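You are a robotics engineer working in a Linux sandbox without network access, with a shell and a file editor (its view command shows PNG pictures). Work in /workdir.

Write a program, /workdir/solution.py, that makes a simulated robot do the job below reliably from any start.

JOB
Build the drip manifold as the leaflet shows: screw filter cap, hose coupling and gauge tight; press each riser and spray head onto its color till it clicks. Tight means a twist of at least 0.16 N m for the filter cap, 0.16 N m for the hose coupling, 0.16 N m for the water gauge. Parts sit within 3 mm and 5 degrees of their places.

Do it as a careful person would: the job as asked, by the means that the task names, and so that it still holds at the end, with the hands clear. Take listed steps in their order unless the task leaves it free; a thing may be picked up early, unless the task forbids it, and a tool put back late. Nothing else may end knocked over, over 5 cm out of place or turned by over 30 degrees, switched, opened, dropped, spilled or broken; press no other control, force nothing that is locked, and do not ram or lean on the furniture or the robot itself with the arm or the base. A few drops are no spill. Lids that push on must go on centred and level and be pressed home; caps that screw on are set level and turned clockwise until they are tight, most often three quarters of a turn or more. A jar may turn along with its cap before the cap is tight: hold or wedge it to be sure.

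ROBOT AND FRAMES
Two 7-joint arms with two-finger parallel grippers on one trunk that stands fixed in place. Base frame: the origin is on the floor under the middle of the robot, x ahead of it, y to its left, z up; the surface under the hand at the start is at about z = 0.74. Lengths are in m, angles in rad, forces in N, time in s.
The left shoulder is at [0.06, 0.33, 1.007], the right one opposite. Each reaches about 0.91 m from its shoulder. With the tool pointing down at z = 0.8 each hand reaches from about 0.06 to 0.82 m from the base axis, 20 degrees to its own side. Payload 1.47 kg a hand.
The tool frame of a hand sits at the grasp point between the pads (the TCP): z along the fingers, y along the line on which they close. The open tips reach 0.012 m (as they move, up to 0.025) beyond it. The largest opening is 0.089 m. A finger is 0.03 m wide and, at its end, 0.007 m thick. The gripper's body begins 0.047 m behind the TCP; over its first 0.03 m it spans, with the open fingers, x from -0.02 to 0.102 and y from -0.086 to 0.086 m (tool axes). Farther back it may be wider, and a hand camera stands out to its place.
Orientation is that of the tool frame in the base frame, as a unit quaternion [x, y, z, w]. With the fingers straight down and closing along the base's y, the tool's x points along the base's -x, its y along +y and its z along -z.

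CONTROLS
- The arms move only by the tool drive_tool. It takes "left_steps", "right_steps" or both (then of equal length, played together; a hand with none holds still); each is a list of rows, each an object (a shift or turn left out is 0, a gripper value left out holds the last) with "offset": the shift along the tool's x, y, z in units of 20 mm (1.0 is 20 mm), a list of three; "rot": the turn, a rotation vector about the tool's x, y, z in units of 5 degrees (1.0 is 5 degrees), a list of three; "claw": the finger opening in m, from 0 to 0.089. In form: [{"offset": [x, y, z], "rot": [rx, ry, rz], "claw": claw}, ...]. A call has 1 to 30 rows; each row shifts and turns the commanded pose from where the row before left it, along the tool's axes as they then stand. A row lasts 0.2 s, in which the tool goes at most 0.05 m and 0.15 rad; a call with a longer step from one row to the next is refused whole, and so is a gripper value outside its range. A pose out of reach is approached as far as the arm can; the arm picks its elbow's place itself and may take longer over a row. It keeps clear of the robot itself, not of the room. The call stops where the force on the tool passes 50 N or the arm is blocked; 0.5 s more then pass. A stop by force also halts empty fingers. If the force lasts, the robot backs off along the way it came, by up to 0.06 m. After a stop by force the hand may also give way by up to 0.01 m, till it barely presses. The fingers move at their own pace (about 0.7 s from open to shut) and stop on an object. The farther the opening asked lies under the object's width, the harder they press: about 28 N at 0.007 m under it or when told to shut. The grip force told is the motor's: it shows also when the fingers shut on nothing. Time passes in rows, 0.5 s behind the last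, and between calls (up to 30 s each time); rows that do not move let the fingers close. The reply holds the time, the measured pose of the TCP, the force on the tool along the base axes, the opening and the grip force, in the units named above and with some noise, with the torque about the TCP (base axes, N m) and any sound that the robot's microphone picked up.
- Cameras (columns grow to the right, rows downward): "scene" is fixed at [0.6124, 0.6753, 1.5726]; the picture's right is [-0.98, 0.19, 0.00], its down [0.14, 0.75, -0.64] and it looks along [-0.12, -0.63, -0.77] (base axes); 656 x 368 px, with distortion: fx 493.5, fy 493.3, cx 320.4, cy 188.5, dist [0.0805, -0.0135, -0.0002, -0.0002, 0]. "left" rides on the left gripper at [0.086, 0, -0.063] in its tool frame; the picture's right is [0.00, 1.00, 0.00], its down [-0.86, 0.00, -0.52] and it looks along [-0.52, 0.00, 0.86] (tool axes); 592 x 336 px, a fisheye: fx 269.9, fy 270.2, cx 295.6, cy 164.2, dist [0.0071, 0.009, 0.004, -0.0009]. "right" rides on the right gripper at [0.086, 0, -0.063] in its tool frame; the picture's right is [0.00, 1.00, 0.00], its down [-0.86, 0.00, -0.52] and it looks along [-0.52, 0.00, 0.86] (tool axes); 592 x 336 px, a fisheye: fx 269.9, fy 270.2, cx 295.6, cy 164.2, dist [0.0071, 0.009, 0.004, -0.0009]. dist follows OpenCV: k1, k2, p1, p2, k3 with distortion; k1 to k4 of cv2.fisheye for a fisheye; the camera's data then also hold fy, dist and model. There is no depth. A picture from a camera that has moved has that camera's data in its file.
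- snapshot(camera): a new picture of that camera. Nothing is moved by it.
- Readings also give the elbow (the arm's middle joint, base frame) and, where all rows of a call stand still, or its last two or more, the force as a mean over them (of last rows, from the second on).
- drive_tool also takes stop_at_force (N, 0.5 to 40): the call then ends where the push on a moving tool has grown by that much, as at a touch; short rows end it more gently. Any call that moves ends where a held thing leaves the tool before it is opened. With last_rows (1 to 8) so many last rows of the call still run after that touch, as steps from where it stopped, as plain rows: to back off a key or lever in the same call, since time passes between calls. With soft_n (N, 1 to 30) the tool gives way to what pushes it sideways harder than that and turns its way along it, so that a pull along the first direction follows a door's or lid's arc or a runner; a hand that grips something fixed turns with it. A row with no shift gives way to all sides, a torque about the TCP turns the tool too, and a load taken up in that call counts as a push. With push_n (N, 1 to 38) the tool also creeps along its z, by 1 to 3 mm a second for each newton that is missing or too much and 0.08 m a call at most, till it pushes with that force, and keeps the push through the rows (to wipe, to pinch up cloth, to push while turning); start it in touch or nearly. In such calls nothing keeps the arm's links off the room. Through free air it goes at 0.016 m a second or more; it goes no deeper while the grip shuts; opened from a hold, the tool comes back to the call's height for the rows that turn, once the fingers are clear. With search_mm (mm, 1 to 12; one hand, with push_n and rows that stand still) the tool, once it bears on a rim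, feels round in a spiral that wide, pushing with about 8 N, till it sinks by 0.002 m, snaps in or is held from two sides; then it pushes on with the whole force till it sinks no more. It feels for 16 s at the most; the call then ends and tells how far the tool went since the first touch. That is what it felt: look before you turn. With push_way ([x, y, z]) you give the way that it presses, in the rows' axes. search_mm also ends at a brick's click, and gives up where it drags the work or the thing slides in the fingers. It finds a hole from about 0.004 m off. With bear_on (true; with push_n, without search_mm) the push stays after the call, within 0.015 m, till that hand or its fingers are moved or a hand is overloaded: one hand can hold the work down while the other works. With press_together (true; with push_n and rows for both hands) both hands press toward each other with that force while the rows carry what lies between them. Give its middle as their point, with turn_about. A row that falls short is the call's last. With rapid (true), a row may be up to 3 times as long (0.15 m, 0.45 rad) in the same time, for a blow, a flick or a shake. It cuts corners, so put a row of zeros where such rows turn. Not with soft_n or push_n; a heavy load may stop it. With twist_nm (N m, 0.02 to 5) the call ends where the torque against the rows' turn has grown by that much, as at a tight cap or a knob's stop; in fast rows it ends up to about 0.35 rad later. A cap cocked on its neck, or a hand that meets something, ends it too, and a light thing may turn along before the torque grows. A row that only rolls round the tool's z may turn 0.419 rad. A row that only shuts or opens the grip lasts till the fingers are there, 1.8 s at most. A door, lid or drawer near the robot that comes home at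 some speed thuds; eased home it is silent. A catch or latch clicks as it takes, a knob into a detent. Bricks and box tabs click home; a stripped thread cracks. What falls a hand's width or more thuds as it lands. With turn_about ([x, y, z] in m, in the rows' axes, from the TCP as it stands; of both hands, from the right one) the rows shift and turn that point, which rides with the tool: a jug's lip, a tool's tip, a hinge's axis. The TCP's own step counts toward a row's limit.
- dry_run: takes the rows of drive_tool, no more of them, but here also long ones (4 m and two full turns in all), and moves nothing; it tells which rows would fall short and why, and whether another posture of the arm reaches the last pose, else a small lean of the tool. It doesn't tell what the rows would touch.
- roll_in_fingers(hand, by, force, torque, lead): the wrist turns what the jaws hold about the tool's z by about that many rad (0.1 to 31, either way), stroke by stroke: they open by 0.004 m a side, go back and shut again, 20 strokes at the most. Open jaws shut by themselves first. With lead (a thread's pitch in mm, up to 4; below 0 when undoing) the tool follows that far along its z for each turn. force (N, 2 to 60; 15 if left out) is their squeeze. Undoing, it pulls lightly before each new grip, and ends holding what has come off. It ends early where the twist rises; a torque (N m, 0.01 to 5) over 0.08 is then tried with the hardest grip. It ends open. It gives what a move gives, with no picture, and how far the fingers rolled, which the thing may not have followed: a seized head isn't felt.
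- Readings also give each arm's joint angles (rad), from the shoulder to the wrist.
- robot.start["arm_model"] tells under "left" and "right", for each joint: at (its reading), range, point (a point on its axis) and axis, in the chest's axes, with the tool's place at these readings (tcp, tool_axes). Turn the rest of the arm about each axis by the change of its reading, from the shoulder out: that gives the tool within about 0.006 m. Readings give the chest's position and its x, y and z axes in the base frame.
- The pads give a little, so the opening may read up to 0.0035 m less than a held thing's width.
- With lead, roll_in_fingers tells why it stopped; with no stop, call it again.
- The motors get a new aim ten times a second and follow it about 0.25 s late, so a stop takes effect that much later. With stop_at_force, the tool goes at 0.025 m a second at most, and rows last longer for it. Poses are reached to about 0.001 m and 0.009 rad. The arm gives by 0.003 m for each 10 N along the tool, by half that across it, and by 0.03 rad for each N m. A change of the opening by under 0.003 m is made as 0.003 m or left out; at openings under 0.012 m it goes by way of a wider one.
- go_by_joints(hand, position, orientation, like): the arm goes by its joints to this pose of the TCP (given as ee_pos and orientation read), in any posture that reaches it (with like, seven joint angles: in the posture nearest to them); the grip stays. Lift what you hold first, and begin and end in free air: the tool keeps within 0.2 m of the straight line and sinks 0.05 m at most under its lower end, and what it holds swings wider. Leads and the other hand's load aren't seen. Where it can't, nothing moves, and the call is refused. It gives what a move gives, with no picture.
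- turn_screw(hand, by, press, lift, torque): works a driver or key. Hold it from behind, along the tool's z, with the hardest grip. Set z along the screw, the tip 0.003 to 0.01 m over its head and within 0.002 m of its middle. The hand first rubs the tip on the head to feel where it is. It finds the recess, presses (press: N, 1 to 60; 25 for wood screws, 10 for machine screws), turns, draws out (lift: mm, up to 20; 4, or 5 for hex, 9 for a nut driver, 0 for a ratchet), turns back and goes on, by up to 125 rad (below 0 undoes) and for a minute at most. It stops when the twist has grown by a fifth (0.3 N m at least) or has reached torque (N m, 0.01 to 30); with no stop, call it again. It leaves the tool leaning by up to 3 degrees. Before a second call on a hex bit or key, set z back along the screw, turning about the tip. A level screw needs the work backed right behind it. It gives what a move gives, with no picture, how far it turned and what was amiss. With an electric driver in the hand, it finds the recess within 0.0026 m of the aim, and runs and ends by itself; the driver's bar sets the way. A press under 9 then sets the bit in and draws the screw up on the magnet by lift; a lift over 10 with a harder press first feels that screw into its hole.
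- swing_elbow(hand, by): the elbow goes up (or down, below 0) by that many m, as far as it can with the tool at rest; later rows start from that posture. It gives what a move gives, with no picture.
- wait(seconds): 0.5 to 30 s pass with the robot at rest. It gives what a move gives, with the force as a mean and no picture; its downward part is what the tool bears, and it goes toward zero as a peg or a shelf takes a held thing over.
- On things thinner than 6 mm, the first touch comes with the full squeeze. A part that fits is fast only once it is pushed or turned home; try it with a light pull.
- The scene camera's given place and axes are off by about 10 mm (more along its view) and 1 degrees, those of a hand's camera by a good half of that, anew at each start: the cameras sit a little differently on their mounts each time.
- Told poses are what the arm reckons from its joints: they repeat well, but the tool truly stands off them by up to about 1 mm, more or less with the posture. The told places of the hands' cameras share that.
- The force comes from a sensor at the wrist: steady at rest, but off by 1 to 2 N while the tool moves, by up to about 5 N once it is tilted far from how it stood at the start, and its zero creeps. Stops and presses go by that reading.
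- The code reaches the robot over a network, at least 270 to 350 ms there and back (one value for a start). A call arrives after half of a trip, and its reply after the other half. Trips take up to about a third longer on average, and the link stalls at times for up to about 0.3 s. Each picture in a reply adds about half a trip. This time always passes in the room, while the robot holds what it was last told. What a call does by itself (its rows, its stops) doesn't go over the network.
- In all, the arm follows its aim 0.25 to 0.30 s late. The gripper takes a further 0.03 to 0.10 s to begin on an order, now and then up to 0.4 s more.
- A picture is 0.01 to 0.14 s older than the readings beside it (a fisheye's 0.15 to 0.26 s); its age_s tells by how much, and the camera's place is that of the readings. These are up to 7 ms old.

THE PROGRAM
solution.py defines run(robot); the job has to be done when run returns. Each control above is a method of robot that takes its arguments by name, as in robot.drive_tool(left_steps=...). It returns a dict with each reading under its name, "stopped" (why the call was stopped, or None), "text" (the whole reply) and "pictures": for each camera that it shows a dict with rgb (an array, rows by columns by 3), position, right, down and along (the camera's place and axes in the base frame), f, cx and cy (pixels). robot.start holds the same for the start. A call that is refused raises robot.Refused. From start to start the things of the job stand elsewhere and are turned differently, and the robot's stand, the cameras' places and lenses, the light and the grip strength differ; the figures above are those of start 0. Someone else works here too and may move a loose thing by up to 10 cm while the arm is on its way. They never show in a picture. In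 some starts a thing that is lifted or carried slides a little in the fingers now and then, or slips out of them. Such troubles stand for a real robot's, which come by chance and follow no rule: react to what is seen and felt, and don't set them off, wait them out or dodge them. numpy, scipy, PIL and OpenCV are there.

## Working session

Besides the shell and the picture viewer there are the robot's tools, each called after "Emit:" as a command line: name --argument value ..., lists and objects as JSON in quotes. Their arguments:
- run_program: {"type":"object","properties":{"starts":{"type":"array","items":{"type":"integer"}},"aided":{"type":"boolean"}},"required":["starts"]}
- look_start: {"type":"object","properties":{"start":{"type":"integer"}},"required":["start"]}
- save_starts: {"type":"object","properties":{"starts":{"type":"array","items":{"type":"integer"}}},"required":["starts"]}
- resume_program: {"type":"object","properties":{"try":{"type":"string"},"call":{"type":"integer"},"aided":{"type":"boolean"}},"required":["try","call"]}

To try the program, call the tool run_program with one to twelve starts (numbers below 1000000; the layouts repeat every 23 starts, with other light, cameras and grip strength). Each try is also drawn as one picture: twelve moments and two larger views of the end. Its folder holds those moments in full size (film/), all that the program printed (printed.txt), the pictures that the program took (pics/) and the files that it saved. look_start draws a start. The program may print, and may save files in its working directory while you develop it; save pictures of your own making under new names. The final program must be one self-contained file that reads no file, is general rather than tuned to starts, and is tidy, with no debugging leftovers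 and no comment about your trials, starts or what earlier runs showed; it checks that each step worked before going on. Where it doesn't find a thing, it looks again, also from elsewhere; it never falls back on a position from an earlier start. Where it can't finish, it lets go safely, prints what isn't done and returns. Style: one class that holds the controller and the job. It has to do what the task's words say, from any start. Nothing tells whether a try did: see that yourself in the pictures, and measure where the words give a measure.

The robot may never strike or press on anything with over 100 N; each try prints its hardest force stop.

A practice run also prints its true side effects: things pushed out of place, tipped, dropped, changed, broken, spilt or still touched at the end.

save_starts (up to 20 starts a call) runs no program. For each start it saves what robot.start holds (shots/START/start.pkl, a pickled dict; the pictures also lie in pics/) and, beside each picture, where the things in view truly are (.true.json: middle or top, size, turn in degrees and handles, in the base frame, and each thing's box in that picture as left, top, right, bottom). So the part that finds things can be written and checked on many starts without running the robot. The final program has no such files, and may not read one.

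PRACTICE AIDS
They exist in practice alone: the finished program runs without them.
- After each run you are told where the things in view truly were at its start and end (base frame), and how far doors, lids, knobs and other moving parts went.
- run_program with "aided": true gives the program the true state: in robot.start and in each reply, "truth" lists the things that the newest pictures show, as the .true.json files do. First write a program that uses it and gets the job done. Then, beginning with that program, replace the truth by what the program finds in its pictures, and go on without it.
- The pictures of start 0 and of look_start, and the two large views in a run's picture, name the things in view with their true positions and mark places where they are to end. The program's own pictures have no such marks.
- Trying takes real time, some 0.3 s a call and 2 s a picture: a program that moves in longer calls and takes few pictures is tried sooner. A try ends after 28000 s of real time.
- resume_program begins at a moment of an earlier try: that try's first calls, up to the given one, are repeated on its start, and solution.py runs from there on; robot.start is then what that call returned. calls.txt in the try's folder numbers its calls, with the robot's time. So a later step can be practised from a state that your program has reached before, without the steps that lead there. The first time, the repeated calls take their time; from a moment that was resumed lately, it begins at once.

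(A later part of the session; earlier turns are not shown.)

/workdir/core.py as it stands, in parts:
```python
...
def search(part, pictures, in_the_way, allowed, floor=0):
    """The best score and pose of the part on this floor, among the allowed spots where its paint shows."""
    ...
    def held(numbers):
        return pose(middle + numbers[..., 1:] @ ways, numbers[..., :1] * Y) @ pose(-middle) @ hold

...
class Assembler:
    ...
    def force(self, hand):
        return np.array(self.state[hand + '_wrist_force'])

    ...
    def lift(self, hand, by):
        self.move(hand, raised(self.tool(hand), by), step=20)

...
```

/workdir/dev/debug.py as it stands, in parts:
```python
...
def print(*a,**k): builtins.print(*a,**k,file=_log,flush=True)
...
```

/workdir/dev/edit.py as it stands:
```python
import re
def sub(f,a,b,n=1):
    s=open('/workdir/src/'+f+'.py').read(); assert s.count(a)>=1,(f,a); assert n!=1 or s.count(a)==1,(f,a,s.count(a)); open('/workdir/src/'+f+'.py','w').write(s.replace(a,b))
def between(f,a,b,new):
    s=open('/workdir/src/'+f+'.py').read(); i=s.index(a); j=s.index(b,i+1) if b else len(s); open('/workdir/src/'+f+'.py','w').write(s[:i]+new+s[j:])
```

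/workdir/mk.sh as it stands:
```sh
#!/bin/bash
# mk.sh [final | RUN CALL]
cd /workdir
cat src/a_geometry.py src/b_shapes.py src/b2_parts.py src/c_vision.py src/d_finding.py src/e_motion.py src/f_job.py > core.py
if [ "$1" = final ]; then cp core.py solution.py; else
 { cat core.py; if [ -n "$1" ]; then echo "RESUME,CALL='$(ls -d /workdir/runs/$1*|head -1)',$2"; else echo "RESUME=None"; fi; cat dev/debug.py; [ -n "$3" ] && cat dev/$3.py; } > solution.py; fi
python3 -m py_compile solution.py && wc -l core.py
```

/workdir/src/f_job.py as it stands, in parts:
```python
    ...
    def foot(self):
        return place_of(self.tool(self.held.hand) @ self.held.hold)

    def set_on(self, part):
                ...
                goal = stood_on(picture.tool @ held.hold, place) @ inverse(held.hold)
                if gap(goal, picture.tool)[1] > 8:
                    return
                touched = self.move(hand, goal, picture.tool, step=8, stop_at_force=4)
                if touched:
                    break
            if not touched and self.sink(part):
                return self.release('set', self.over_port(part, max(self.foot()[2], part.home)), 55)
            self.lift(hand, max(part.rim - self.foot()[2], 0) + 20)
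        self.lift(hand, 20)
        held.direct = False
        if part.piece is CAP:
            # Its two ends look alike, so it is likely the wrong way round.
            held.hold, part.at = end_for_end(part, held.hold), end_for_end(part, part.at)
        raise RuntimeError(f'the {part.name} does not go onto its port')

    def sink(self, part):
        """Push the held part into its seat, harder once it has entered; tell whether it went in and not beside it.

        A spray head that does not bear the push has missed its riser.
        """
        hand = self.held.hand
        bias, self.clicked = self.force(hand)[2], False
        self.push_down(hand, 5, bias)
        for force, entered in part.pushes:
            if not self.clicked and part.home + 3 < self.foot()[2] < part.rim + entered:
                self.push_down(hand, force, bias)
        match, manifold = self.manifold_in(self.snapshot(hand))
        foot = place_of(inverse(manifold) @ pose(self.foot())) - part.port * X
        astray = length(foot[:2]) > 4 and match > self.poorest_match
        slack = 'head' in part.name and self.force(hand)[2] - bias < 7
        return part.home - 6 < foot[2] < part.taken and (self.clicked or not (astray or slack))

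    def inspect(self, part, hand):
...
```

```bash
cd /workdir && cat src/e_motion.py; cat dev/fake.py; cat dev/debug.py
```

```text
# ---------------------------------------------------------------- the controller and the job

FAINT, FOUND, SURE = 0.37, 0.45, 0.58
TIGHT = 0.2
TURN = 2 * np.pi
LOOKOUTS = {'left': ((-320, 60), (-100, -130), (-330, -40)), 'right': ((320, 60), (100, -130), (330, -40))}


class Assembler:
    """Drives the two arms and builds the manifold. A step that fails raises RuntimeError."""

    def __init__(self, robot):
        self.robot = robot
        self.state = robot.start
        self.arms = {hand: arm_from(robot.start, hand) for hand in HANDS}
        self.told_mounts = {hand: [] for hand in HANDS}
        self.mounts = {hand: np.eye(4) for hand in HANDS}
        self.parts = kit()
        self.manifold = None
        self.fixtures = []
        self.clutter = np.full(MAP_SIZE, 125, np.int16)
        self.table = None
        self.held = None
        self.fumbled = None
        self.close_ups = []
        self.clicked = False
        self.looks = 0
        self.setbacks = 0
        self.chance = np.random.default_rng(0)
        self.poorest_match = 0.26

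    # ------------------------------------------------------------ readings and calls

    def tool(self, hand):
        turn = Rotation.from_quat(self.state[hand + '_orientation']).as_rotvec()
        return pose(1000 * (self.state[hand + '_ee_pos'] - TABLE), turn)

    def joints(self, hand):
        """The joint angles; of the two sets that bend the shoulder alike, the one with less twist."""
        joints = np.array(self.state[hand + '_joint angles'])
        if abs(joints[2]) > np.pi / 2 and abs(joints[0]) > np.pi / 2:
            joints[:3] = joints[:3] * (1, -1, 1) - np.pi * np.sign(joints[:3]) * (1, 0, 1)
        return joints

    def opening(self, hand):
        return 1000 * self.state[hand + '_width']

    def force(self, hand):
        return np.array(self.state[hand + '_wrist_force'])

    def twist(self, hand):
        return self.state[hand + '_torque'][2]

    def drive(self, hand, rows, **options):
        """Play the rows; tell why they were stopped, if they were."""
        for first in range(0, len(rows), 30):
            self.state = self.robot.drive_tool(**{hand + '_steps': rows[first:first + 30]}, **options)
            self.clicked |= any(line.startswith('heard') and ('snap' in line or 'click' in line)
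                                for line in self.state['text'].splitlines())
            if self.state['stopped']:
                break
        if self.held and self.opening(self.held.hand) < 0.6 * self.held.width:
            part, self.held = self.held.part, None
            part.state, part.at, self.fumbled = 'lost', self.tool(hand), hand
            raise RuntimeError(f'the {part.name} slipped from the fingers')
        return self.state['stopped']

    def move(self, hand, goal, start=None, step=45.0, **options):
        """Go straight to the goal and come to rest."""
        start = self.tool(hand) if start is None else start
        return self.drive(hand, rows_along(divided([start, goal], step)) + [{}], **options)

    def lift(self, hand, by):
        self.move(hand, raised(self.tool(hand), by), step=20)

    def grip(self, hand, opening):
        return self.drive(hand, [{'claw': min(opening, OPEN) / 1000}])

    def push_down(self, hand, force, bias):
        """Press straight down while giving way to the sides."""
        way = -self.tool(hand)[2, :3]
        self.drive(hand, [{}] * 6, push_n=float(np.clip(force + bias, 1, 38)), push_way=way.tolist(), soft_n=1)

    def picture_in(self, reply, hand):
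        """The hand's picture, with the tool's pose as the camera's place tells it, which is steadier than a reading."""
        picture = picture_from(reply['pictures'][hand], hand)
        offset = inverse(self.tool(hand) @ CAMERA) @ picture.told
        self.told_mounts[hand].append([place_of(offset), turn_of(offset)])
        picture.tool = picture.told @ inverse(CAMERA @ pose(*np.median(self.told_mounts[hand], 0)))
        picture.camera = picture.told @ self.mounts[hand]
        picture.fingers = moved(finger_shape(self.opening(hand)), picture.tool)
        return picture

    def snapshot(self, hand):
        return self.picture_in(self.robot.snapshot(camera=hand), hand)

    # ------------------------------------------------------------ what stands where

    def assembly(self):
        """The shape of the manifold with the parts that are fast on it, in its own axes."""
        return MANIFOLD + [moved([part.piece], pose((part.port, 0, part.home)))[0]
                           for part in self.parts if part.state == 'done']

    def loose_things(self, but=None):
        return self.fixtures + [moved([part.piece], part.at)[0] for part in self.parts
                                if part is not but and part.state in ('loose', 'set')]

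    def things(self, but=None):
        return moved(self.assembly(), self.manifold) + self.loose_things(but)

    def relief(self, but=None, clutter=True):
        return widened(np.maximum(heights_of(self.things(but)), self.clutter * clutter))

    def over_port(self, part, height):
        return self.manifold @ pose((part.port, 0, height))

    # ------------------------------------------------------------ getting about

    def crowding(self, maps, tools, opening):
        """A cost for how near the hand comes to things at each pose; inf where it would touch."""
        return (nearness(maps, apply(tools, finger_points(opening)), 2, 6, True)
                + nearness(maps, apply(tools, body_points(opening)), 6, 16))

    def postures(self, hand, maps, tools, headroom=0.0):
        """For each tool pose the best joint angles that also reach that much higher, and their cost."""
        arm, now = self.arms[hand], self.joints(hand)
        aim = place_of(tools) - arm.points[0]
        seeds = np.tile([[0, 0.3, 0, 1.7, 0, 1.2, 0], [0, 0.3, 0, 2.0, 1.9, 1.2, 0],
                         [0, 0.3, 0, 2.0, -1.9, 1.2, 0], [*now[:6], 0]], (len(tools), 1, 1))
        seeds[:, :3, 0] = np.arctan2(aim[:, 1], aim[:, 0])[:, None] * arm.axes[0, 2]
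        goals = np.repeat(tools, 4, 0)
        joints, reached = backward(arm, goals, seeds.reshape(-1, 7))
        cost = nearness(maps, link_points(arm, joints), 56, 80)
        if headroom:
            joints, higher = backward(arm, raised(goals, headroom), joints, 8)
            reached &= higher
        strain = np.maximum(np.abs(joints - (0, 0.3, 0, 1.65, 0, 1.3, 0)) - (1.5, 0.7, 0.7, 0.85, 2.4, 0.8, 2.5), 0)
        cost += 3 * strain.sum(1) + 0.15 * np.abs(joints - now).max(1) + np.where(reached, 0, np.inf)
        best = cost.reshape(-1, 4).argmin(1) + 4 * np.arange(len(tools))
        return joints[best], cost[best]

    def choices(self, hand, maps, tools, opening, headroom):
        """The joints above, and the cost of, every tool pose of an array.

        After setbacks the costs vary by chance, so that a way that fails is not taken over and over.
        """
        flat = tools.reshape(-1, 4, 4)
        tips = apply(flat, grid((-15, 15), (-opening / 2 - 7, opening / 2 + 7), (fingertip(opening),)))
        joints, cost = np.zeros((len(flat), 7)), np.full(len(flat), np.inf)
        upright = np.flatnonzero((flat[:, 2, 2] < 0.2) & (tips[..., 2].min(1) > 0.5))
        for batch in np.array_split(upright, len(upright) // 500 + 1):
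            cost[batch] = self.crowding(maps, flat[batch], opening)
            clear = batch[np.isfinite(cost[batch])]
            if len(clear):
                joints[clear], posture = self.postures(hand, maps, flat[clear], headroom)
                cost[clear] += posture - self.chance.gumbel(0, min(self.setbacks // 2, 2) / 2, len(clear))
        return joints.reshape(*tools.shape[:-2], 7), cost.reshape(tools.shape[:-2])

    def grasps(self, hand, maps, places, holds, opening, headroom, step=15):
        """The best way round for the hand, for a part at each of the places in each of the holds."""
        tools = places[:, None, None] @ about(Z, np.arange(0, 360, step)) @ inverse(holds)[:, None]
        joints, cost = self.choices(hand, maps, tools, opening, headroom)
        best = (*np.indices(cost.shape[:2]), cost.argmin(2))
        return Record(tools=tools[best], joints=joints[best], cost=cost[best])

    def routes(self, hand, maps, goal, joints):
        """Clear paths to the goal that follow an even change of the joints, the best first.

        A part is carried gently, and where there is room it rises on its way in from the table's edge.
        """
        arm, start, now = self.arms[hand], self.tool(hand), self.joints(hand)
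        trial = forward(arm, np.linspace(now, joints, 13))[0]
        shifts, turns = gap(trial[:-1], trial[1:])
        along = np.linspace(now, joints, int(12 * max(shifts.max() / 43, turns.max() / 7.5)) + 2)
        direct = np.array([start, *forward(arm, along[1:-1])[0], goal])
        gone = np.cumsum([0, *length(np.diff(direct[:, :2, 3], axis=0))])
        solid = [finger_points(self.opening(hand)), body_points(self.opening(hand))]
        carrying = self.held and self.held.hand == hand
        if carrying:
            solid.append(apply(self.held.hold, convex_bits(self.held.part.piece)[:, ::2].reshape(-1, 3)))
        found = []
        for level, sloping in grid((0, 80, 110, 140, 170, 200, 235, 270, 310, 350), (0, 1) if carrying else (0,)):
            rise = np.clip(level - direct[:, 2, 3], 0, gone if sloping else None)
            over, bent, reached = within_reach(arm, direct, along, rise)
            path = divided([start, *over, goal], 30 if carrying else 45)
            path = path[np.append(True, np.abs(np.diff(path, axis=0)).max((1, 2)) > 1e-6)]
            points = apply(divided([raised(start, rise[0]), *over, goal], 12, 0.07)[1:], np.vstack(solid))
            if not intrusion(maps, points, 2).any():
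                cost = ((intrusion(maps, points, 16) > 0) + 5 * (intrusion(maps, points, 6) > 0)
                        + 1 * (points[..., 2].min(1) < 55)).sum()
                cost += 5 * (intrusion(maps, link_points(arm, bent), 56) > 0).sum()
                found.append((cost + level / 200 - 4 * sloping + 1000 * (not reached), path))
        return [path for _, path in sorted(found, key=lambda entry: entry[0])]

    def follow(self, hand, maps, goal, joints):
        """Go along the best clear path that the arm can do; tell whether there was one."""
        if np.abs(joints - self.joints(hand)).max() < 1.5 and np.less(gap(self.tool(hand), goal), (12, 12)).all():
            return not self.move(hand, goal)
        for path in self.routes(hand, maps, goal, joints):
            coarse = path[np.unique(np.linspace(0, len(path) - 1, 31).round().astype(int))]
            if 'fall short' not in self.robot.dry_run(**{hand + '_steps': rows_along(coarse)})['text']:
                stopped = self.drive(hand, rows_along(path) + [{}])
                if stopped or np.greater(gap(self.tool(hand), goal), (10, 5)).any():
                    raise RuntimeError(f'the {hand} hand did not arrive ({stopped})')
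                return True
        return False

    def travel(self, hand, maps, goal, joints, opening=None):
        """Take the hand through free air to the goal, if need be by a detour, and set the fingers' opening."""
        if opening is not None and opening < self.opening(hand) - 3:
            self.grip(hand, opening)
        if not self.follow(hand, maps, goal, joints):
            self.park(hand)
            self.set_opening(hand, opening)
            if not self.follow(hand, maps, goal, joints):
                raise RuntimeError(f'the {hand} hand has no clear way')
        self.set_opening(hand, opening)

    def set_opening(self, hand, opening):
        if opening is not None and abs(opening - self.opening(hand)) > 1:
            self.grip(hand, opening)

    def park(self, hand):
        """Take the hand out to its own side, and undo any twist that its shoulder has gathered."""
        shoulder, maps = self.arms[hand].points[0], self.relief(clutter=self.table is None)
        goal = pose((shoulder[0] + 230, 1.45 * shoulder[1], 330)) @ about(Z, 90 * np.sign(shoulder[1])) @ POINTING_DOWN
        joints = self.postures(hand, maps, goal[None])[0][0]
        if gap(self.tool(hand), goal)[0] > 30 and not self.follow(hand, maps, goal, joints):
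            raise RuntimeError(f'the {hand} hand has no clear way aside')
        if abs(self.state[hand + '_joint angles'][2]) > 1.6:
            self.state = self.robot.go_by_joints(
                hand=hand, position=(place_of(goal) / 1000 + TABLE).tolist(),
                orientation=Rotation.from_matrix(goal[:3, :3]).as_quat().tolist(), like=joints.tolist())

    def make_way_for(self, hand):
        self.park(HANDS[1 - HANDS.index(hand)])

    # ------------------------------------------------------------ looking

    def view(self, hand, target, distance, yaw=None, pitch=10):
        """Pictures, one or none, of the target from about this distance and direction."""
        self.make_way_for(hand)
        maps = self.relief()
        angles = grid(np.arange(0, 360, 15), (-20, -10, 0, 10, 20, 30, 40))
        tools = about(Z, angles[:, 0]) @ POINTING_DOWN @ about(Y, angles[:, 1])
        tools = pose(target - place_of(tools @ CAMERA @ pose(distance * Z))) @ tools
        sight = target + np.linspace(0.3, 1, 30)[:, None] * (place_of(tools @ CAMERA) - target)[:, None]
        solid = apply(tools, np.vstack([finger_points(OPEN), body_points(OPEN)]))
        joints, cost = self.postures(hand, maps, tools)
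        cost += np.abs(angles[:, 1] - pitch) / 15
        if yaw is not None:
            cost += np.abs((angles[:, 0] - yaw + 180) % 360 - 180) / 15
        cost[(intrusion(maps, sight, 0) > 0) | (intrusion(maps, solid, 16) > 0)] = np.inf
        for k in np.argsort(cost)[:min(3, np.isfinite(cost).sum())]:
            try:
                self.travel(hand, maps, tools[k], joints[k])
                return [self.snapshot(hand)]
            except RuntimeError as setback:
                print(f'Trying another viewpoint: {setback}.')
        return []

    def nearest_hand(self, place):
        return min(HANDS, key=lambda hand: length(self.arms[hand].points[0] - place))

    def on_bench(self, x, y, height):
        return place_of(self.manifold @ pose((x, y, height)))

    def locate(self, pictures, least):
        """Fit the manifold and the cameras' mounts to the pictures; keep them, and tell so, if they match."""
        for picture in pictures:
            picture.camera = picture.told
            read_paints(picture)
        guesses = rough_manifold(pictures) @ pose(grid((-9, 0, 9), (-9, 0, 9), (0,)))
        score, manifold, mounts = best_of(calibrate(pictures, guess) for guess in guesses)
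        if score > least:
            self.manifold, self.mounts = manifold, mounts
        return score > least

    def prepare(self, pictures, in_the_way=()):
        for picture in pictures:
            picture.camera = picture.told @ self.mounts[picture.hand]
            read_paints(picture, in_the_way)

    def find_manifold(self):
        """Find the manifold from where the hands stand, else from higher up and other sides."""
        pictures = [self.picture_in(self.state, hand) for hand in HANDS]
        for shift, turn in (((60, 0, 70), 40), ((60, 0, 0), 50), ((-120, 60, 0), 45), (None, None)):
            if self.locate(pictures, FAINT):
                return pictures
            for hand, side in zip(HANDS, (1, -1)) if shift else ():
                tool = self.tool(hand)
                self.move(hand, pose(place_of(tool) + np.multiply(shift, (1, side, 1)))
                          @ about(Z, side * turn) @ pose(-place_of(tool)) @ tool)
                pictures.append(self.snapshot(hand))
        raise RuntimeError('the manifold is nowhere to be seen')

    def tour(self):
        """Pictures of the manifold from close by and of the bench round it, by each hand."""
        pictures = []
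        for hand, side, middle in zip(HANDS, (1, -1), (-20, 70)):
            close = self.on_bench(middle, 0, 85)
            far = [self.on_bench(x, y, 130) for x, y in LOOKOUTS[hand]]
            for target, distance, yaw, pitch in ((close, 180, 15, 0), (far[0], 200, 45, 10), (close, 170, 90, 20),
                                                 (far[1], 220, 90, 25), (far[2], 200, 135, 15),
                                                 (close, 180, 180, 25), (close, 180, 255, 5)):
                pictures += self.view(hand, target, distance, side * yaw, pitch)
        return pictures

    def survey(self):
        """Look at the bench from many sides: this tells how the cameras sit and where all things are."""
        pictures = self.find_manifold()
        self.prepare(pictures)
        self.fixtures = leaflets(pictures, self.manifold)
        for _ in range(3):
            closer = self.tour()
            if self.locate(closer, FOUND):
                break
        else:
            raise RuntimeError('the pictures of the manifold do not agree')
        pictures += closer
        self.prepare(pictures)
        self.fixtures = leaflets(pictures, self.manifold)
        self.prepare(pictures, self.things())
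        self.table = table_and_clutter(pictures, self.things())[0]
        for part in self.parts:
            self.spot(part, pictures)
        self.fixtures += blocks(pictures, self.parts, self.things())
        self.clutter = table_and_clutter(pictures, self.things())[1]

    def spot(self, part, pictures, least=FOUND):
        """Search the pictures for the part, on the table or else on the board; tell whether it is there.

        What lay on the table while the part was known to be elsewhere is not the part.
        """
        others = self.things(part)
        ground = heights_of(others)[::2, ::2]
        strangers = grown(grown(self.clutter[::2, ::2] > 0, -4), 20) & part.known
        in_reach = np.any([length(SPOTS - arm.points[0]) < 900 for arm in self.arms.values()], 0)
        on_table = grown(grown(self.table, 68), -52) & in_reach & ~strangers
        score, at = search(part, pictures, others, (ground < 20) & on_table)
        if score < SURE:
            match, lying = search(part, pictures, others, (16 < ground) & (ground < 20), 18)
            # The tag of its own colour looks much like a spray head.
            on_tag = match and length(middle_of(part, lying) - self.on_bench(part.port, -32, 26)) < 20
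            score, at = best_of([(score, at), (match * (0.8 if on_tag else 1), lying)])
        if score > least:
            part.state, part.at, part.known = 'loose', at, part.known or score > SURE
        return score > least

    def look_for(self, part):
        """Look for a lost part, first round where it last was, then all over the bench; tell if it is found."""
        targets = [self.on_bench(x, y, 130) for x, y in [(0, 0), *LOOKOUTS['left'], *LOOKOUTS['right']]]
        if part.at is not None:
            last = place_of(part.at) * (1, 1, 0) + 130 * Z
            targets = [last, last] + sorted(targets, key=lambda target: length(target - last))
        pictures = []
        for target in targets:
            hand, self.looks = self.nearest_hand(target), self.looks + 1
            for picture in self.view(hand, target, 190, (20 + self.looks * 97 % 200) * (1 if hand == 'left' else -1)):
                read_paints(picture, moved(self.assembly(), self.manifold) + self.fixtures)
                pictures.append(picture)
                score, at = on_port(part, self.over_port(part, 0), pictures, self.things(part))
                if score > SURE:
                    part.state, part.at = 'set' if at[2, 2] > 0.99 else 'loose', at
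                    return True
                if self.spot(part, pictures, SURE):
                    self.review(pictures)
                    return True
        return self.spot(part, pictures)

    def review(self, pictures):
        """Search anew for any loose part that the pictures no longer show in its place."""
        for part in self.parts:
            if part.state == 'loose':
                others = self.things(part)
                showing = [picture for picture in pictures if sees(picture, middle_of(part, part.at), others)]
                if showing and settle(part, part.at, showing, others)[0] < 0.25:
                    self.spot(part, pictures)

    def manifold_in(self, picture):
        """The score and pose of the manifold near the place where it was."""
        held = moved([self.held.part.piece], picture.tool @ self.held.hold) if self.held else []
        return refit(self.assembly(), self.manifold, [picture], self.loose_things() + held)

    def check_manifold(self, picture):
        """Follow the manifold, which may have slid; tell whether the picture showed it near its place.

        If not, the hand goes to look from above. Where that shows it unmoved, such a poor match is let pass in future.
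        """
        match, at = self.manifold_in(picture)
        near = match >= self.poorest_match
        if not near:
            pictures = [picture] + self.view(picture.hand, self.on_bench(0, 0, 130), 220)
            self.prepare(pictures)
            score, at = best_of(refit(self.assembly(), guess, pictures[-1:], ())
                                for guess in (self.manifold, rough_manifold(pictures)))
            if score < 0.3:
                raise RuntimeError('the manifold is not where it was')
            if gap(at, self.manifold)[0] < 6:
                self.poorest_match = 0.7 * match
        for part in self.parts:
            if part.state == 'set':
                part.at = at @ inverse(self.manifold) @ part.at
        self.manifold = at
        return near

Debug.setbacks_shown=0
_ch=Debug.choices
def _choices(s,*a):
    keep=s.setbacks; s.setbacks=4
    try: return _ch(s,*a)
    finally: s.setbacks=keep
Debug.choices=_choices
_faked=set(); _chk=Debug.check_hold
def _check(s,p):
    name=s.held.part.name
    if name in('red spray head','yellow spray head') and (name not in _faked or getattr(s.held,'fake',0)):
        if name not in _faked:
            _faked.add(name); s.held.fake=1; s.held.hold=pose((0,0,-16))@s.held.hold; s.held.direct=name[0]=='r'; print('FAKED',name)
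        return
    _chk(s,p)
Debug.check_hold=_check


# ======== development only
import resource, builtins, time, pickle, traceback
_log=open('log.txt','w')
def print(*a,**k): builtins.print(*a,**k,file=_log,flush=True)
np.set_printoptions(linewidth=220,suppress=True,precision=2)
_R=Record(n=0,A=None,T={},part=None)
def _c(t): return (1000*(np.array(t['centre'])-TABLE)).round(1)
def _d(a,b):
    m=inverse(a)@b; return np.r_[place_of(m),np.degrees(turn_of(m))]
def _wrap(name,fmt):
    f=globals()[name]
    def g(*a,**k):
        r=f(*a,**k); print('     ',name,*fmt(a,r)); return r
    globals()[name]=g
_wrap('search',lambda a,r:(a[0].name,'%.2f'%r[0],None if r[1] is None else (middle_of(a[0],r[1]),r[1][:3,2])))
_wrap('confirm',lambda a,r:('%.2f'%r[0],middle_of(a[0],r[1]),'moved',middle_of(a[0],r[1])-middle_of(a[0],a[1]),'axis',r[1][:3,2],round(a[1][:3,2]@r[1][:3,2],3)))
_wrap('refit',lambda a,r:('%.2f'%r[0],_d(a[1],r[1])[[0,1,2,5]],'at',r[1][:2,3],'%.2f'%np.degrees(turn_of(r[1])[2])))
_rh=refit_hold
def refit_hold(*a): r=_rh(*a); _R.H.append(r); return r
class Proxy:
    def __init__(s,r): s.r=r; s.start=r.start; s.Refused=r.Refused
    def __getattr__(s,name):
        def f(**k):
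            _R.n+=1; r=getattr(s.r,name)(**k)
            if name=='dry_run' and 'fall short' in r['text']: print(_R.n,'dry_run',r['text'][:400].replace('\n',' '))
            elif name=='snapshot':
                T={t['name']:t for t in r.get('truth',())}; _R.T.update(T); _R.now=T; m=T.get('drip manifold'); t=_R.part and T.get(_R.part.name)
                print(_R.n,'snapshot',k['camera'],*(['TRUE man',_c(m)[:2],m['yaw']] if m else []),*(['TRUE part',_c(t),t['yaw'],t['tilt']] if t else []))
            elif name!='dry_run':
                h=k.get('hand') or [x for x in HANDS if x+'_steps' in k][0]
                extra=[l for l in r['text'].split('\n') if l and not l.startswith(('left','right','chest','time','stops so far'))]
                print(_R.n,h[0],len(k.get(h+'_steps',())),{a:(round(b,2) if isinstance(b,float) else b) for a,b in k.items() if 'steps' not in a and a not in('push_way','soft_n')} or '','t',r['time'],(1000*(r[h+'_ee_pos']-TABLE)).round(1),'F',np.array(r[h+'_wrist_force']),'T',np.array(r[h+'_torque']),'w %.1f'%(1000*r[h+'_width']),'q',np.array(r[h+'_joint angles']) if len(k.get(h+'_steps',()))>8 else r[h+'_joint angles'][6],extra or '')
            return r
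        return f
class Debug(Assembler):
    def advance(s,part):
        _R.part=part
        print('==',part.name,part.state,'call',_R.n,'t',s.state['time'],'cpu %.0f'%time.process_time())
        pickle.dump({k:v for k,v in vars(s).items() if k not in('robot','state','table','clutter','survey','fit','close_ups')},open('state_%03d.pkl'%_R.n,'wb'))
        return Assembler.advance(s,part)
    def locate(s,P,G):
        r=Assembler.locate(s,P,G); print('      calibrate',r,len(P),r and place_of(s.manifold),*(_d(np.eye(4),m) for m in s.mounts.values())); return r
    def survey(s):
        Assembler.survey(s); print('      told mounts',*(np.median(v,0)*[[1],[57.3]] for v in s.told_mounts.values())); pickle.dump((np.packbits(s.table),np.packbits(s.clutter>0)),open('maps.pkl','wb'))
    def snapshot(s,hand):
        p=Assembler.snapshot(s,hand)
        pickle.dump(dict(opening=s.opening(hand),tool=p.tool,camera=p.camera,manifold=s.manifold,held=s.held and (s.held.part.name,s.held.hold),parts={q.name:(q.state,q.at) for q in s.parts}),open('snap_%03d.pkl'%_R.n,'wb'))
        return p
    def check_hold(s,p):
        h=s.held; part=h.part; old=h.hold; _R.H=[]; Assembler.check_hold(s,p); t=_R.now.get(part.name)
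        print('      hold',np.array([e[0] for e in _R.H]),middle_of(part,h.hold)-middle_of(part,old),'%.1f'%np.degrees(turn_of(h.hold@inverse(old)))[1],'SLID' if len(_R.H)>4 else '',*(['true-old',apply(inverse(p.tool),_c(t)[None])[0]-middle_of(part,old),'tilt %.0f'%np.degrees(np.arccos(min(1,(p.tool@old)[2,2]))),t['tilt']] if t else []))
    def choose_pick(s,part):
        w=Assembler.choose_pick(s,part); w and print('   pick',w.hand,'width',w.width,round(w.opening-w.width),'slant',round(np.degrees(np.arctan2(w.hold[0,2],-w.hold[2,2]))),'direct',w.direct,'clutter',w.clutter,'z',w.tool[:3,2],w.joints); return w
    def choose_stroke(s,part):
        w=Assembler.choose_stroke(s,part); print('   stroke',w.hand,'slant',round(np.degrees(np.arctan2(w.hold[0,2],-w.hold[2,2]))),'angle %.2f'%w.angle,w.joints); return w
    def choose_place(s,maps):
        r=Assembler.choose_place(s,maps); print('   place',middle_of(s.held.part,r[0]),r[0][:3,2],'z',r[1][:3,2]); return r
    def push_down(s,hand,force,bias):
        Assembler.push_down(s,hand,force,bias)
        if s.held: p=s.held.part; print('      foot',place_of(inverse(s.over_port(p,p.rim))@pose(s.foot())),'tilt %.1f'%np.degrees(np.arccos(min(1,(s.tool(hand)@s.held.hold)[2,2]))))
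def run(robot):
    _R.A=A=Debug(Proxy(robot))
    try:
        if RESUME:
            vars(A).update(pickle.load(open(RESUME+'/state_%03d.pkl'%CALL,'rb'))); t,c=pickle.load(open(RESUME+'/maps.pkl','rb')); _R.n=CALL
            for old,new in zip(A.parts,kit()): vars(old).update({k:v for k,v in vars(new).items() if k not in('state','at','known')})
            A.table=np.unpackbits(t)[:SPOTS[...,0].size].reshape(SPOTS.shape[:2])>0; A.clutter=np.int16(55)*np.unpackbits(c).reshape(MAP_SIZE); A.survey=lambda:pickle.dump((t,c),open('maps.pkl','wb'))
            pass
        A.build()
    except Exception: print(traceback.format_exc())
    print('END t',A.state['time'],'cpu %.0f'%time.process_time(),'rss',resource.getrusage(0).ru_maxrss//1024)
    builtins.print(''.join(l for l in open('log.txt') if l.startswith(('Giving','Not done','The mani','END','Traceback')))[-300:])
```

```bash
cd /workdir && ls runs | sed 's/_start.*//' | sort -u | tail -25 | tr '\n' ' ' && cat > v/headfoot.py <<'E'
import glob,re,sys,numpy as np
rows=[]
for f in sorted(glob.glob('/workdir/runs/0[3-5]*/log.txt')):
    run=f.split('/')[-2]
    if int(run[:3])<36: continue
    L=open(f).read().split('\n'); cur=None; feet=[]; forces=[]
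    for i,l in enumerate(L):
        if l.startswith('=='):
            if cur and feet: rows.append((run,cur,feet,forces,l[:40]))
            cur=l[3:40] if 'head held' in l else None; feet=[]; forces=[]
        elif cur and l.strip().startswith('foot'):
            feet.append([float(x) for x in re.findall(r'-?\d+\.?\d*',l.split('tilt')[0])])
            m=re.search(r'F \[\s*(\S+)\s+(\S+)\s+(\S+?)\s*\]',L[i-1]); forces.append((float(m.group(3)) if m else None,'snap' in L[i-1]))
z=np.array([r[2][-1][2] for r in rows])
print(len(rows),np.percentile(z,[0,2,10,25,50,75,90,98,100]))
for r in rows:
    if r[2][-1][2]>-2.2 or len(r[2])>4 or (r[3][-1][0]<9 and not any(s for _,s in r[3])): print(r[0],r[1][:22],[f[2] for f in r[2]],[f[0] for f in r[3]][-2:],r[4][3:28])
E
./py v/headfoot.py
```

```text
031 032 033 034 035 036 037 038 039 040 041 042 043 044 045 046 047 048 049 050 051 052 053 054 055 121 [-11.31   -9.67   -9.11   -8.67   -6.61   -4.4    -3.17    0.098   0.57 ]
041_start64 green spray head held  [-0.14, -0.29, -0.2, -0.25] [15.5, 20.0] green spray head set call
042_start66 green spray head held  [0.09, 0.09, 0.09, -0.1] [15.1, 18.7] green spray head set call
042_start70 green spray head held  [0.57, 0.57, 0.57, 0.57] [13.9, 17.6] green spray head set call
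042_start76 green spray head held  [0.22, 0.21, 0.24, 0.26] [14.3, 17.4] green spray head set call
042_start77 red spray head held ca [0.09, 0.09, 0.09, -0.01] [15.1, 20.1] red spray head set call 8
045_start76 red spray head held ca [0.23, 0.24, 0.15, 0.17] [14.0, 18.8] red spray head set call 5
055_start213 red spray head held ca [-12.5, -11.84, -12.6, -0.05, -0.13, -0.29, -0.35] [14.4, 18.3] red spray head set call 4
055_start216 red spray head held ca [-10.4, -3.57, -4.5, -15.63, -9.52, -10.49, -10.54, -11.13, -10.39] [0.3, 0.4] red spray head held call 
055_start218 red spray head held ca [-9.44, -0.7, -0.77, -0.97, -9.13] [14.5, 17.0] red spray head set call 5
055_start221 red spray head held ca [-4.92, -23.44, -3.55, -22.96, -5.94, 3.23, -3.51, -23.22, -7.56, -8.51] [0.9, 0.9] red spray head held call 
```

```bash
cd /workdir && cat > /tmp/e.py <<'E'
exec(open('/workdir/dev/edit.py').read())
sub('f_job',"""            self.lift(hand, max(part.rim - self.foot()[2], 0) + 20)
        self.lift(hand, 20)
""","""            self.lift(hand, max(part.rim - self.foot()[2], 0) + 20)
            if not held.direct:
                break
        self.lift(hand, 20)
""")
sub('f_job',"""        A spray head that does not bear the push has missed its riser.
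""","""        A spray head that sinks without bearing the push has missed its riser by far, and is to be taken anew.
""")
sub('f_job',"""        slack = 'head' in part.name and self.force(hand)[2] - bias < 7
        return part.home - 6 < foot[2] < part.taken and (self.clicked or not (astray or slack))
""","""        slack = 'head' in part.name and foot[2] < part.taken and self.force(hand)[2] - bias < 7
        self.held.direct = self.clicked or not slack
        return part.home - 6 < foot[2] < part.taken and (self.clicked or not (astray or slack))
""")
E
./py /tmp/e.py; ./mk.sh "" "" fake; sed -n '/def set_on/,/def inspect/p' src/f_job.py; cat dev/only.py; cat dev/drop2.py
```

```text
1887 core.py
    def set_on(self, part):
        """Carry the held part over its port, aim by the camera, lower it into its seat and let go."""
        held, hand = self.held, self.held.hand
        maps, rise = self.relief(), part.rim - part.seat + 25
        way = self.grasps(hand, maps, self.over_port(part, part.seat)[None], held.hold[None], held.opening, rise)
        if not held.direct or not np.isfinite(way.cost[0, 0]):
            return self.put_down()
        self.travel(hand, maps, raised(way.tools[0, 0], rise), way.joints[0, 0])
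        for offset in np.vstack([0 * X, 1.7 * about(Z, np.array([0, 180, 60, 240, 120, 300]))[:, :3, 0]]):
            for height in (5, 3.5) if not offset.any() else (4,):
                picture = self.snapshot(hand)
                self.check_hold(picture)
                if not self.check_manifold(picture) or not held.direct:
                    return
                place = place_of(self.over_port(part, part.rim + height)) + offset
                goal = stood_on(picture.tool @ held.hold, place) @ inverse(held.hold)
                if gap(goal, picture.tool)[1] > 8:
                    return
                touched = self.move(hand, goal, picture.tool, step=8, stop_at_force=4)
                if touched:
                    break
            if not touched and self.sink(part):
                return self.release('set', self.over_port(part, max(self.foot()[2], part.home)), 55)
            self.lift(hand, max(part.rim - self.foot()[2], 0) + 20)
            if not held.direct:
                break
        self.lift(hand, 20)
        held.direct = False
        if part.piece is CAP:
            # Its two ends look alike, so it is likely the wrong way round.
            held.hold, part.at = end_for_end(part, held.hold), end_for_end(part, part.at)
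        raise RuntimeError(f'the {part.name} does not go onto its port')

    def sink(self, part):
        """Push the held part into its seat, harder once it has entered; tell whether it went in and not beside it.

        A spray head that sinks without bearing the push has missed its riser by far, and is to be taken anew.
        """
        hand = self.held.hand
        bias, self.clicked = self.force(hand)[2], False
        self.push_down(hand, 5, bias)
        for force, entered in part.pushes:
            if not self.clicked and part.home + 3 < self.foot()[2] < part.rim + entered:
                self.push_down(hand, force, bias)
        match, manifold = self.manifold_in(self.snapshot(hand))
        foot = place_of(inverse(manifold) @ pose(self.foot())) - part.port * X
        astray = length(foot[:2]) > 4 and match > self.poorest_match
        slack = 'head' in part.name and foot[2] < part.taken and self.force(hand)[2] - bias < 7
        self.held.direct = self.clicked or not slack
        return part.home - 6 < foot[2] < part.taken and (self.clicked or not (astray or slack))

    def inspect(self, part, hand):

_fit=Debug.fit
Debug.fit=lambda s,part: _fit(s,part) if part.name==ONLY else True

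DROPPED=set(); _pick=Debug.pick; _fit=Debug.fit
def _p(s,part):
    _pick(s,part)
    if s.held and part.name not in DROPPED:
        DROPPED.add(part.name); hand=s.held.hand; rng=np.random.default_rng(int(1000*s.state['time']))
        s.lift(hand,12); tool=s.tool(hand)
        s.move(hand,tool@about(Y,rng.choice([-1,1])*rng.uniform(10,32)),stop_at_force=3)
        s.held=None; s.grip(hand,part.width+25); s.lift(hand,30); s.grip(hand,0)
        part.state,part.at,s.fumbled='lost',s.tool(hand),hand
        raise RuntimeError('DROP '+part.name)
def _f(s,part):
    if 'head' not in part.name and 'riser' not in part.name: return True
    if 'head' in part.name and [p for p in s.parts if p.name==part.name.split()[0]+' riser'][0].state!='done': return True
    r=_fit(s,part)
    if not r:
        print('Giving up',part.name)
        for step in (s.put_down,s.let_go):
            if s.held: s.attempt(step)
    return True
Debug.pick=_p; Debug.fit=_f
```

Emit:
run_program --starts '[213,218]' --aided true

```text
start 213: the program ran to its end; ended at 965 s after 489 calls; force stops 0; side effects: none; picture: runs/056_start213/film.png
truly, at the start (base frame, m): drip manifold middle [0.632, -0.035, 0.78], turned -90.0 degrees; filter screen middle [0.581, 0.256, 0.763], turned -107.0 degrees; filter cap middle [0.758, 0.28, 0.754], turned -127.0 degrees; hose coupling middle [0.419, 0.031, 0.753], turned -23.0 degrees; water gauge middle [0.525, 0.065, 0.759], turned -76.0 degrees; red riser middle [0.48, -0.205, 0.748], turned 166.0 degrees; red spray head middle [0.472, -0.021, 0.748], turned -146.0 degrees; yellow riser middle [0.647, -0.313, 0.787], turned -92.0 degrees; yellow spray head middle [0.438, -0.221, 0.748], turned 91.0 degrees; green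 riser middle [0.485, -0.309, 0.795], turned -92.0 degrees; green spray head middle [0.522, -0.125, 0.748], turned -39.0 degrees; blue riser middle [0.593, -0.312, 0.802], turned -92.0 degrees; blue spray head middle [0.749, -0.349, 0.748], turned 154.0 degrees; gauge block middle [0.49, 0.052, 0.748], turned -62.0 degrees; riser block middle [0.566, -0.311, 0.749], turned -92.0 degrees; manifold leaflet middle [0.794, -0.029, 0.873], turned -89.0 degrees
truly, at the end (base frame, m): drip manifold middle [0.632, -0.032, 0.78], turned -90.0 degrees; filter cap middle [0.632, 0.053, 0.824], turned 10.0 degrees; hose coupling middle [0.632, 0.118, 0.822], turned 170.0 degrees; water gauge middle [0.632, -0.017, 0.813], turned -135.0 degrees; red riser middle [0.632, -0.072, 0.823], turned 162.0 degrees; red spray head middle [0.689, -0.158, 0.748], turned -90.0 degrees; yellow riser middle [0.632, -0.109, 0.831], turned -150.0 degrees; yellow spray head middle [0.438, -0.221, 0.748], turned 91.0 degrees; green spray head middle [0.522, -0.125, 0.748], turned -39.0 degrees; blue riser middle [0.632, -0.183, 0.846], turned 180.0 degrees; blue spray head middle [0.749, -0.349, 0.748], turned 154.0 degrees; end cap middle [0.47, 0.5, 0.747], turned -90.0 degrees; thumb nut middle [0.49, 0.413, 0.747], turned -90.0 degrees; chain sprocket middle [0.548, 0.515, 0.749], turned -90.0 degrees; thumb nut middle [0.56, 0.433, 0.747], turned -90.0 degrees; shaft bridge middle [0.475, 0.695, 0.745], turned -90.0 degrees
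Not done: red spray head, yellow spray head, green spray head, blue spray head.
END t 964.6 cpu 97 rss 147

start 218: the program ran to its end; ended at 1793 s after 918 calls; force stops 1, the hardest at 50 N; side effects: none; picture: runs/056_start218/film.png
truly, at the start (base frame, m): drip manifold middle [0.67, -0.012, 0.78], turned -135.0 degrees; filter screen middle [0.841, 0.364, 0.763], turned -162.0 degrees; filter cap middle [0.606, 0.093, 0.754], turned 108.0 degrees; hose coupling middle [0.792, 0.216, 0.753], turned -142.0 degrees; water gauge middle [0.454, -0.045, 0.759], turned -117.0 degrees; red riser middle [0.59, -0.338, 0.748], turned -63.0 degrees; red spray head middle [0.567, -0.294, 0.748], turned -21.0 degrees; yellow riser middle [0.465, -0.199, 0.787], turned -123.0 degrees; yellow spray head middle [0.509, 0.03, 0.748], turned -125.0 degrees; green riser middle [0.329, -0.11, 0.795], turned -123.0 degrees; green spray head middle [0.469, -0.114, 0.748], turned 169.0 degrees; blue riser middle [0.419, -0.169, 0.802], turned -123.0 degrees; blue spray head middle [0.736, 0.174, 0.748], turned -170.0 degrees; gauge block middle [0.654, 0.152, 0.748], turned -135.0 degrees; riser block middle [0.397, -0.155, 0.749], turned -123.0 degrees
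truly, at the end (base frame, m): drip manifold middle [0.657, -0.017, 0.78], turned -136.0 degrees; filter cap middle [0.718, 0.042, 0.824], turned -71.0 degrees; hose coupling middle [0.765, 0.087, 0.822], turned 128.0 degrees; water gauge middle [0.668, -0.007, 0.813], turned -149.0 degrees; red riser middle [0.628, -0.045, 0.823], turned 55.0 degrees; red spray head middle [0.628, -0.045, 0.858], turned 116.0 degrees; yellow riser middle [0.601, -0.07, 0.831], turned -107.0 degrees; yellow spray head middle [0.601, -0.07, 0.873], turned -164.0 degrees; green riser middle [0.574, -0.096, 0.838], turned 131.0 degrees; green spray head middle [0.574, -0.096, 0.888], turned 155.0 degrees; blue riser middle [0.548, -0.122, 0.846], turned -4.0 degrees; blue spray head middle [0.548, -0.122, 0.903], turned 165.0 degrees
The manifold is built.
END t 1793.0 cpu 136 rss 146
```

```bash
cd /workdir; grep -n "^==\|Setback\|FAKED\|foot\|place \|pick " runs/056_start213/log.txt | sed -n '/red spray head loose/,$p' | cut -c1-170 | head -40
```

```text
505:== red spray head loose call 415 t 782.8 cpu 35
506:   pick right width 16.6 11 slant -75 direct True clutter True z [ 0.21  0.15 -0.97] [ 1.1   0.25 -0.44  2.27  0.22  0.39 -0.12]
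518:== red spray head held call 425 t 796.6 cpu 36
521:FAKED red spray head
528:      foot [ 1.1  -0.53 -3.63] tilt 0.1
530:      foot [  1.75  -0.1  -11.71] tilt 0.8
535:== red spray head set call 436 t 815.7 cpu 37
540:Setback: the red spray head is not on its port.
541:== red spray head lost call 440 t 821.3 cpu 37
545:== red spray head loose call 443 t 826.8 cpu 39
546:Setback: there is no room to grasp the red spray head.
547:== red spray head lost call 443 t 826.8 cpu 42
551:== red spray head loose call 446 t 836.5 cpu 43
552:Setback: there is no room to grasp the red spray head.
553:== red spray head lost call 446 t 836.5 cpu 47
557:== red spray head loose call 449 t 845.9 cpu 48
558:Setback: there is no room to grasp the red spray head.
559:== red spray head lost call 449 t 845.9 cpu 51
563:== red spray head loose call 452 t 854.9 cpu 52
564:Setback: there is no room to grasp the red spray head.
565:== red spray head lost call 452 t 854.9 cpu 55
569:== red spray head loose call 455 t 863.0 cpu 56
570:Setback: there is no room to grasp the red spray head.
571:== red spray head lost call 455 t 863.0 cpu 60
575:== red spray head loose call 458 t 872.2 cpu 61
576:Setback: there is no room to grasp the red spray head.
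577:== red spray head lost call 458 t 872.2 cpu 64
581:== red spray head loose call 461 t 881.2 cpu 65
582:Setback: there is no room to grasp the red spray head.
583:== red spray head lost call 461 t 881.2 cpu 68
587:== red spray head loose call 464 t 889.7 cpu 69
588:Setback: there is no room to grasp the red spray head.
589:== red spray head lost call 464 t 889.7 cpu 72
593:== red spray head loose call 467 t 898.1 cpu 72
594:Setback: there is no room to grasp the red spray head.
595:== red spray head lost call 467 t 898.1 cpu 75
599:== red spray head loose call 470 t 906.2 cpu 76
600:Setback: there is no room to grasp the red spray head.
601:== red spray head lost call 470 t 906.2 cpu 80
605:== red spray head loose call 473 t 915.3 cpu 81
```

```bash
cd /workdir && sed -n 518,545p runs/056_start213/log.txt | cut -c1-230; ls runs/056_start213/pics | tail -30 | tr '\n' ' '
```

```text
== red spray head held call 425 t 796.6 cpu 36
427 r 25  t 803.0 [621.5 -51.2 147.5] F [ 0.3 -0.1  4. ] T [ 0.47  0.31 -0.01] w 16.9 q [ 1.11  1.02 -0.45  1.23 -0.86  1.49 -0.99] 
428 snapshot right TRUE man [632. -32.] -90.0 TRUE part [632. -70. 152.] 129.0 1
FAKED red spray head
      refit 0.42 [ 0.92  0.36 -0.03 -0.22] at [632.89 -32.05] -90.37
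429 r 5 {'stop_at_force': 4} t 805.9 [628.9 -67.4 123.3] F [0.3 0.  3.8] T [ 0.45  0.3  -0.02] w 16.9 q -0.949 
430 snapshot right TRUE man [632. -32.] -90.0 TRUE part [640. -86. 128.] 129.0 1
      refit 0.38 [-0.11  0.22 -0.02 -0.15] at [633.11 -31.95] -90.52
431 r 2 {'stop_at_force': 4} t 807.7 [628.9 -67.2 122.4] F [ 0.1 -0.2  3.8] T [0.45 0.29 0.02] w 16.9 q -0.948 
432 r 6 {'push_n': 8.8} t 809.8 [628.8 -67.2 114.4] F [0.4 0.  3.9] T [ 0.46  0.31 -0.03] w 16.9 q -0.939 
      foot [ 1.1  -0.53 -3.63] tilt 0.1
433 r 6 {'push_n': 13.8} t 811.8 [629.2 -67.9 106.4] F [-1.9 -1.1 12.3] T [0.9  0.47 0.13] w 16.9 q -0.927 
      foot [  1.75  -0.1  -11.71] tilt 0.8
434 snapshot right TRUE man [632. -32.] -90.0 TRUE part [640. -86. 111.] 129.0 2
      refit 0.42 [ 0.09 -0.51 -0.02  0.15] at [632.6  -32.03] -90.37
435 r 1  t 814.1 [629.2 -67.9 106.6] F [ 0.5 -0.2  4.3] T [ 0.47  0.32 -0.04] w 22.9 q -0.927 
436 r 4  t 815.7 [628.4 -67.8 156.3] F [ 0.3 -0.2  3.5] T [ 0.41  0.28 -0.01] w 22.9 q -0.99 
== red spray head set call 436 t 815.7 cpu 37
438 r 15  t 820.0 [631.7 -71.7 196.6] F [-0.7 -0.2  0.1] T [ 0.04 -0.1   0.01] w 22.9 q [ 0.54  0.58 -0.16  1.34  0.09  1.23 -1.2 ] 
439 r 1  t 821.3 [631.6 -71.7 196.5] F [-0.8 -0.2  0.1] T [ 0.04 -0.11  0.01] w 40.0 q -1.197 
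440 snapshot right TRUE man [632. -32.] -90.0 TRUE part [ 689. -158.    8.] -90.0 90
      refit 0.64 [-1.   -0.9   0.    0.37] at [632.22 -30.93] -90.15
Setback: the red spray head is not on its port.
== red spray head lost call 440 t 821.3 cpu 37
442 r 18  t 826.8 [627.9 -68.7 230.5] F [-0.1 -0.1  0.6] T [0.03 0.   0.01] w 40.0 q [ 0.94  0.53 -0.61  1.45  0.17  1.14  0.88] 
443 snapshot right TRUE man [632. -32.] -90.0 TRUE part [ 689. -158.    8.] -90.0 90
      search red spray head 0.74 (array([ 690.06, -156.17,    8.3 ]), array([-1.,  0.,  0.]))
== red spray head loose call 443 t 826.8 cpu 39
492_right.json 492_right.png 495_right.json 495_right.png 498_right.json 498_right.png 501_right.json 501_right.png 504_right.json 504_right.png 508_right.json 508_right.png 511_right.json 511_right.png 514_right.json 514_right.png 517_right.json 517_right.png 520_right.json 520_right.png 523_right.json 523_right.png 527_right.json 527_right.png 530_right.json 530_right.png 533_right.json 533_right.png 537_right.json 537_right.png 
```

```bash
cd /workdir && cat >> v/headfoot.py <<'E'
print('--- not clicked')
nc=[r for r in rows if not any(s for _,s in r[3]) and r[0][:3] not in('050','051')]
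print(len(nc))
from collections import Counter
print(Counter(len(r[2]) for r in nc))
print(sorted(round(r[2][-1][2],1) for r in nc))
for r in nc:
    if len(r[2])<4 or r[2][-1][2]<-6: print(r[0],r[1][:22],[f[2] for f in r[2]],[f[0] for f in r[3]],r[4][3:28])
print('--- clicked')
c=[r for r in rows if any(s for _,s in r[3])]
print(Counter(len(r[2]) for r in c), sorted(round(r[2][-1][2],1) for r in c))
E
./py v/headfoot.py | sed -n '/--- not/,$p' | cut -c1-900
```

```text
--- not clicked
63
Counter({4: 51, 3: 5, 10: 2, 7: 1, 9: 1, 5: 1, 2: 1, 1: 1})
[-11.7, -10.4, -9.1, -8.5, -7.7, -7.0, -6.6, -6.2, -6.0, -5.8, -5.7, -5.5, -5.5, -5.5, -5.5, -5.4, -5.4, -5.2, -5.0, -5.0, -4.9, -4.9, -4.9, -4.9, -4.7, -4.7, -4.7, -4.6, -4.6, -4.5, -4.5, -4.4, -4.4, -4.4, -4.4, -4.4, -4.4, -4.3, -4.3, -4.3, -4.2, -4.2, -4.0, -4.0, -3.9, -3.6, -3.5, -3.4, -3.4, -3.2, -3.2, -3.1, -3.1, -2.8, -2.2, -0.3, -0.3, -0.2, -0.1, -0.0, 0.2, 0.3, 0.6]
039_start56 yellow spray head held [-1.8, -3.59, -6.22] [6.3, 11.6, 14.7] yellow spray head set cal
041_start65 red spray head held ca [-1.95, -4.94, -6.61] [5.9, 10.1, 16.1] red spray head set call 2
041_start73 green spray head held  [-3.11, -4.64, -5.99] [3.8, 7.1, 11.7] green spray head set call
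042_start76 yellow spray head held [-3.62, -4.96, -6.95] [2.9, 9.8, 14.7] yellow spray head set cal
055_start216 red spray head held ca [-10.4, -3.57, -4.5, -15.63, -9.52, -10.49, -10.54, -11.13, -10.39] [0.1, 5.0, 8.8, 14.4, 0.4, 0.2, 0.1, 0.3, 0.4] red spray head held call 
055_start218 red spray head held ca [-9.44, -0.7, -0.77, -0.97, -9.13] [-0.4, 5.6, 9.3, 14.5, 17.0] red spray head set call 5
055_start221 red spray head held ca [-4.92, -23.44, -3.55, -22.96, -5.94, 3.23, -3.51, -23.22, -7.56, -8.51] [0.6, 8.4, 1.1, 4.9, 0.6, 5.8, 0.8, 2.5, 0.9, 0.9] red spray head held call 
055_start221 yellow spray head held [-3.23, -4.05, -5.72] [4.0, 9.1, 15.4] yellow spray head set cal
056_start213 red spray head held ca [-3.63, -11.71] [3.9, 12.3] red spray head set call 4
056_start218 red spray head held ca [-7.67] [3.5] red spray head held call 
--- clicked
Counter({4: 40, 3: 16}) [-11.3, -9.7, -9.6, -9.5, -9.5, -9.4, -9.4, -9.4, -9.3, -9.1, -9.1, -9.1, -9.0, -9.0, -9.0, -9.0, -8.9, -8.9, -8.9, -8.9, -8.8, -8.8, -8.8, -8.8, -8.8, -8.7, -8.7, -8.7, -8.7, -8.7, -8.7, -8.6, -8.6, -8.6, -8.5, -8.4, -8.4, -8.4, -8.3, -8.2, -8.1, -8.1, -8.1, -8.1, -8.1, -8.0, -7.9, -7.9, -7.8, -7.8, -7.8, -7.7, -7.7, -7.7, -7.1, -7.0]
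```

```bash
cd /workdir && cat > /tmp/e.py <<'E'
exec(open('/workdir/dev/edit.py').read())
sub('f_job',"""        A spray head that sinks without bearing the push has missed its riser by far, and is to be taken anew.
""","""        A spray head that sinks freely or too deep without a click has missed its riser, and is to be taken anew.
""")
sub('f_job',"""        slack = 'head' in part.name and foot[2] < part.taken and self.force(hand)[2] - bias < 7
        self.held.direct = self.clicked or not slack
        return part.home - 6 < foot[2] < part.taken and (self.clicked or not (astray or slack))
""","""        if 'head' in part.name and not self.clicked and foot[2] < part.taken:
            self.held.direct = self.force(hand)[2] - bias > 7 and foot[2] > part.home - 1
        return self.held.direct and part.home - 6 < foot[2] < part.taken and (self.clicked or not astray)
""")
E
./py /tmp/e.py; ./mk.sh final; awk 'length>120' core.py; cp solution.py v/final_v3.py; python3 -c "
print([(s,s%23) for s in range(231,254)])"; grep -n "print(" solution.py
```

```text
1887 core.py
[(231, 1), (232, 2), (233, 3), (234, 4), (235, 5), (236, 6), (237, 7), (238, 8), (239, 9), (240, 10), (241, 11), (242, 12), (243, 13), (244, 14), (245, 15), (246, 16), (247, 17), (248, 18), (249, 19), (250, 20), (251, 21), (252, 22), (253, 0)]
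1278:                print(f'Trying another viewpoint: {setback}.')
1856:            print(f'Setback: {setback}.')
1883:        print('Not done: ' + ', '.join(left) + '.' if left else 'The manifold is built.')
```

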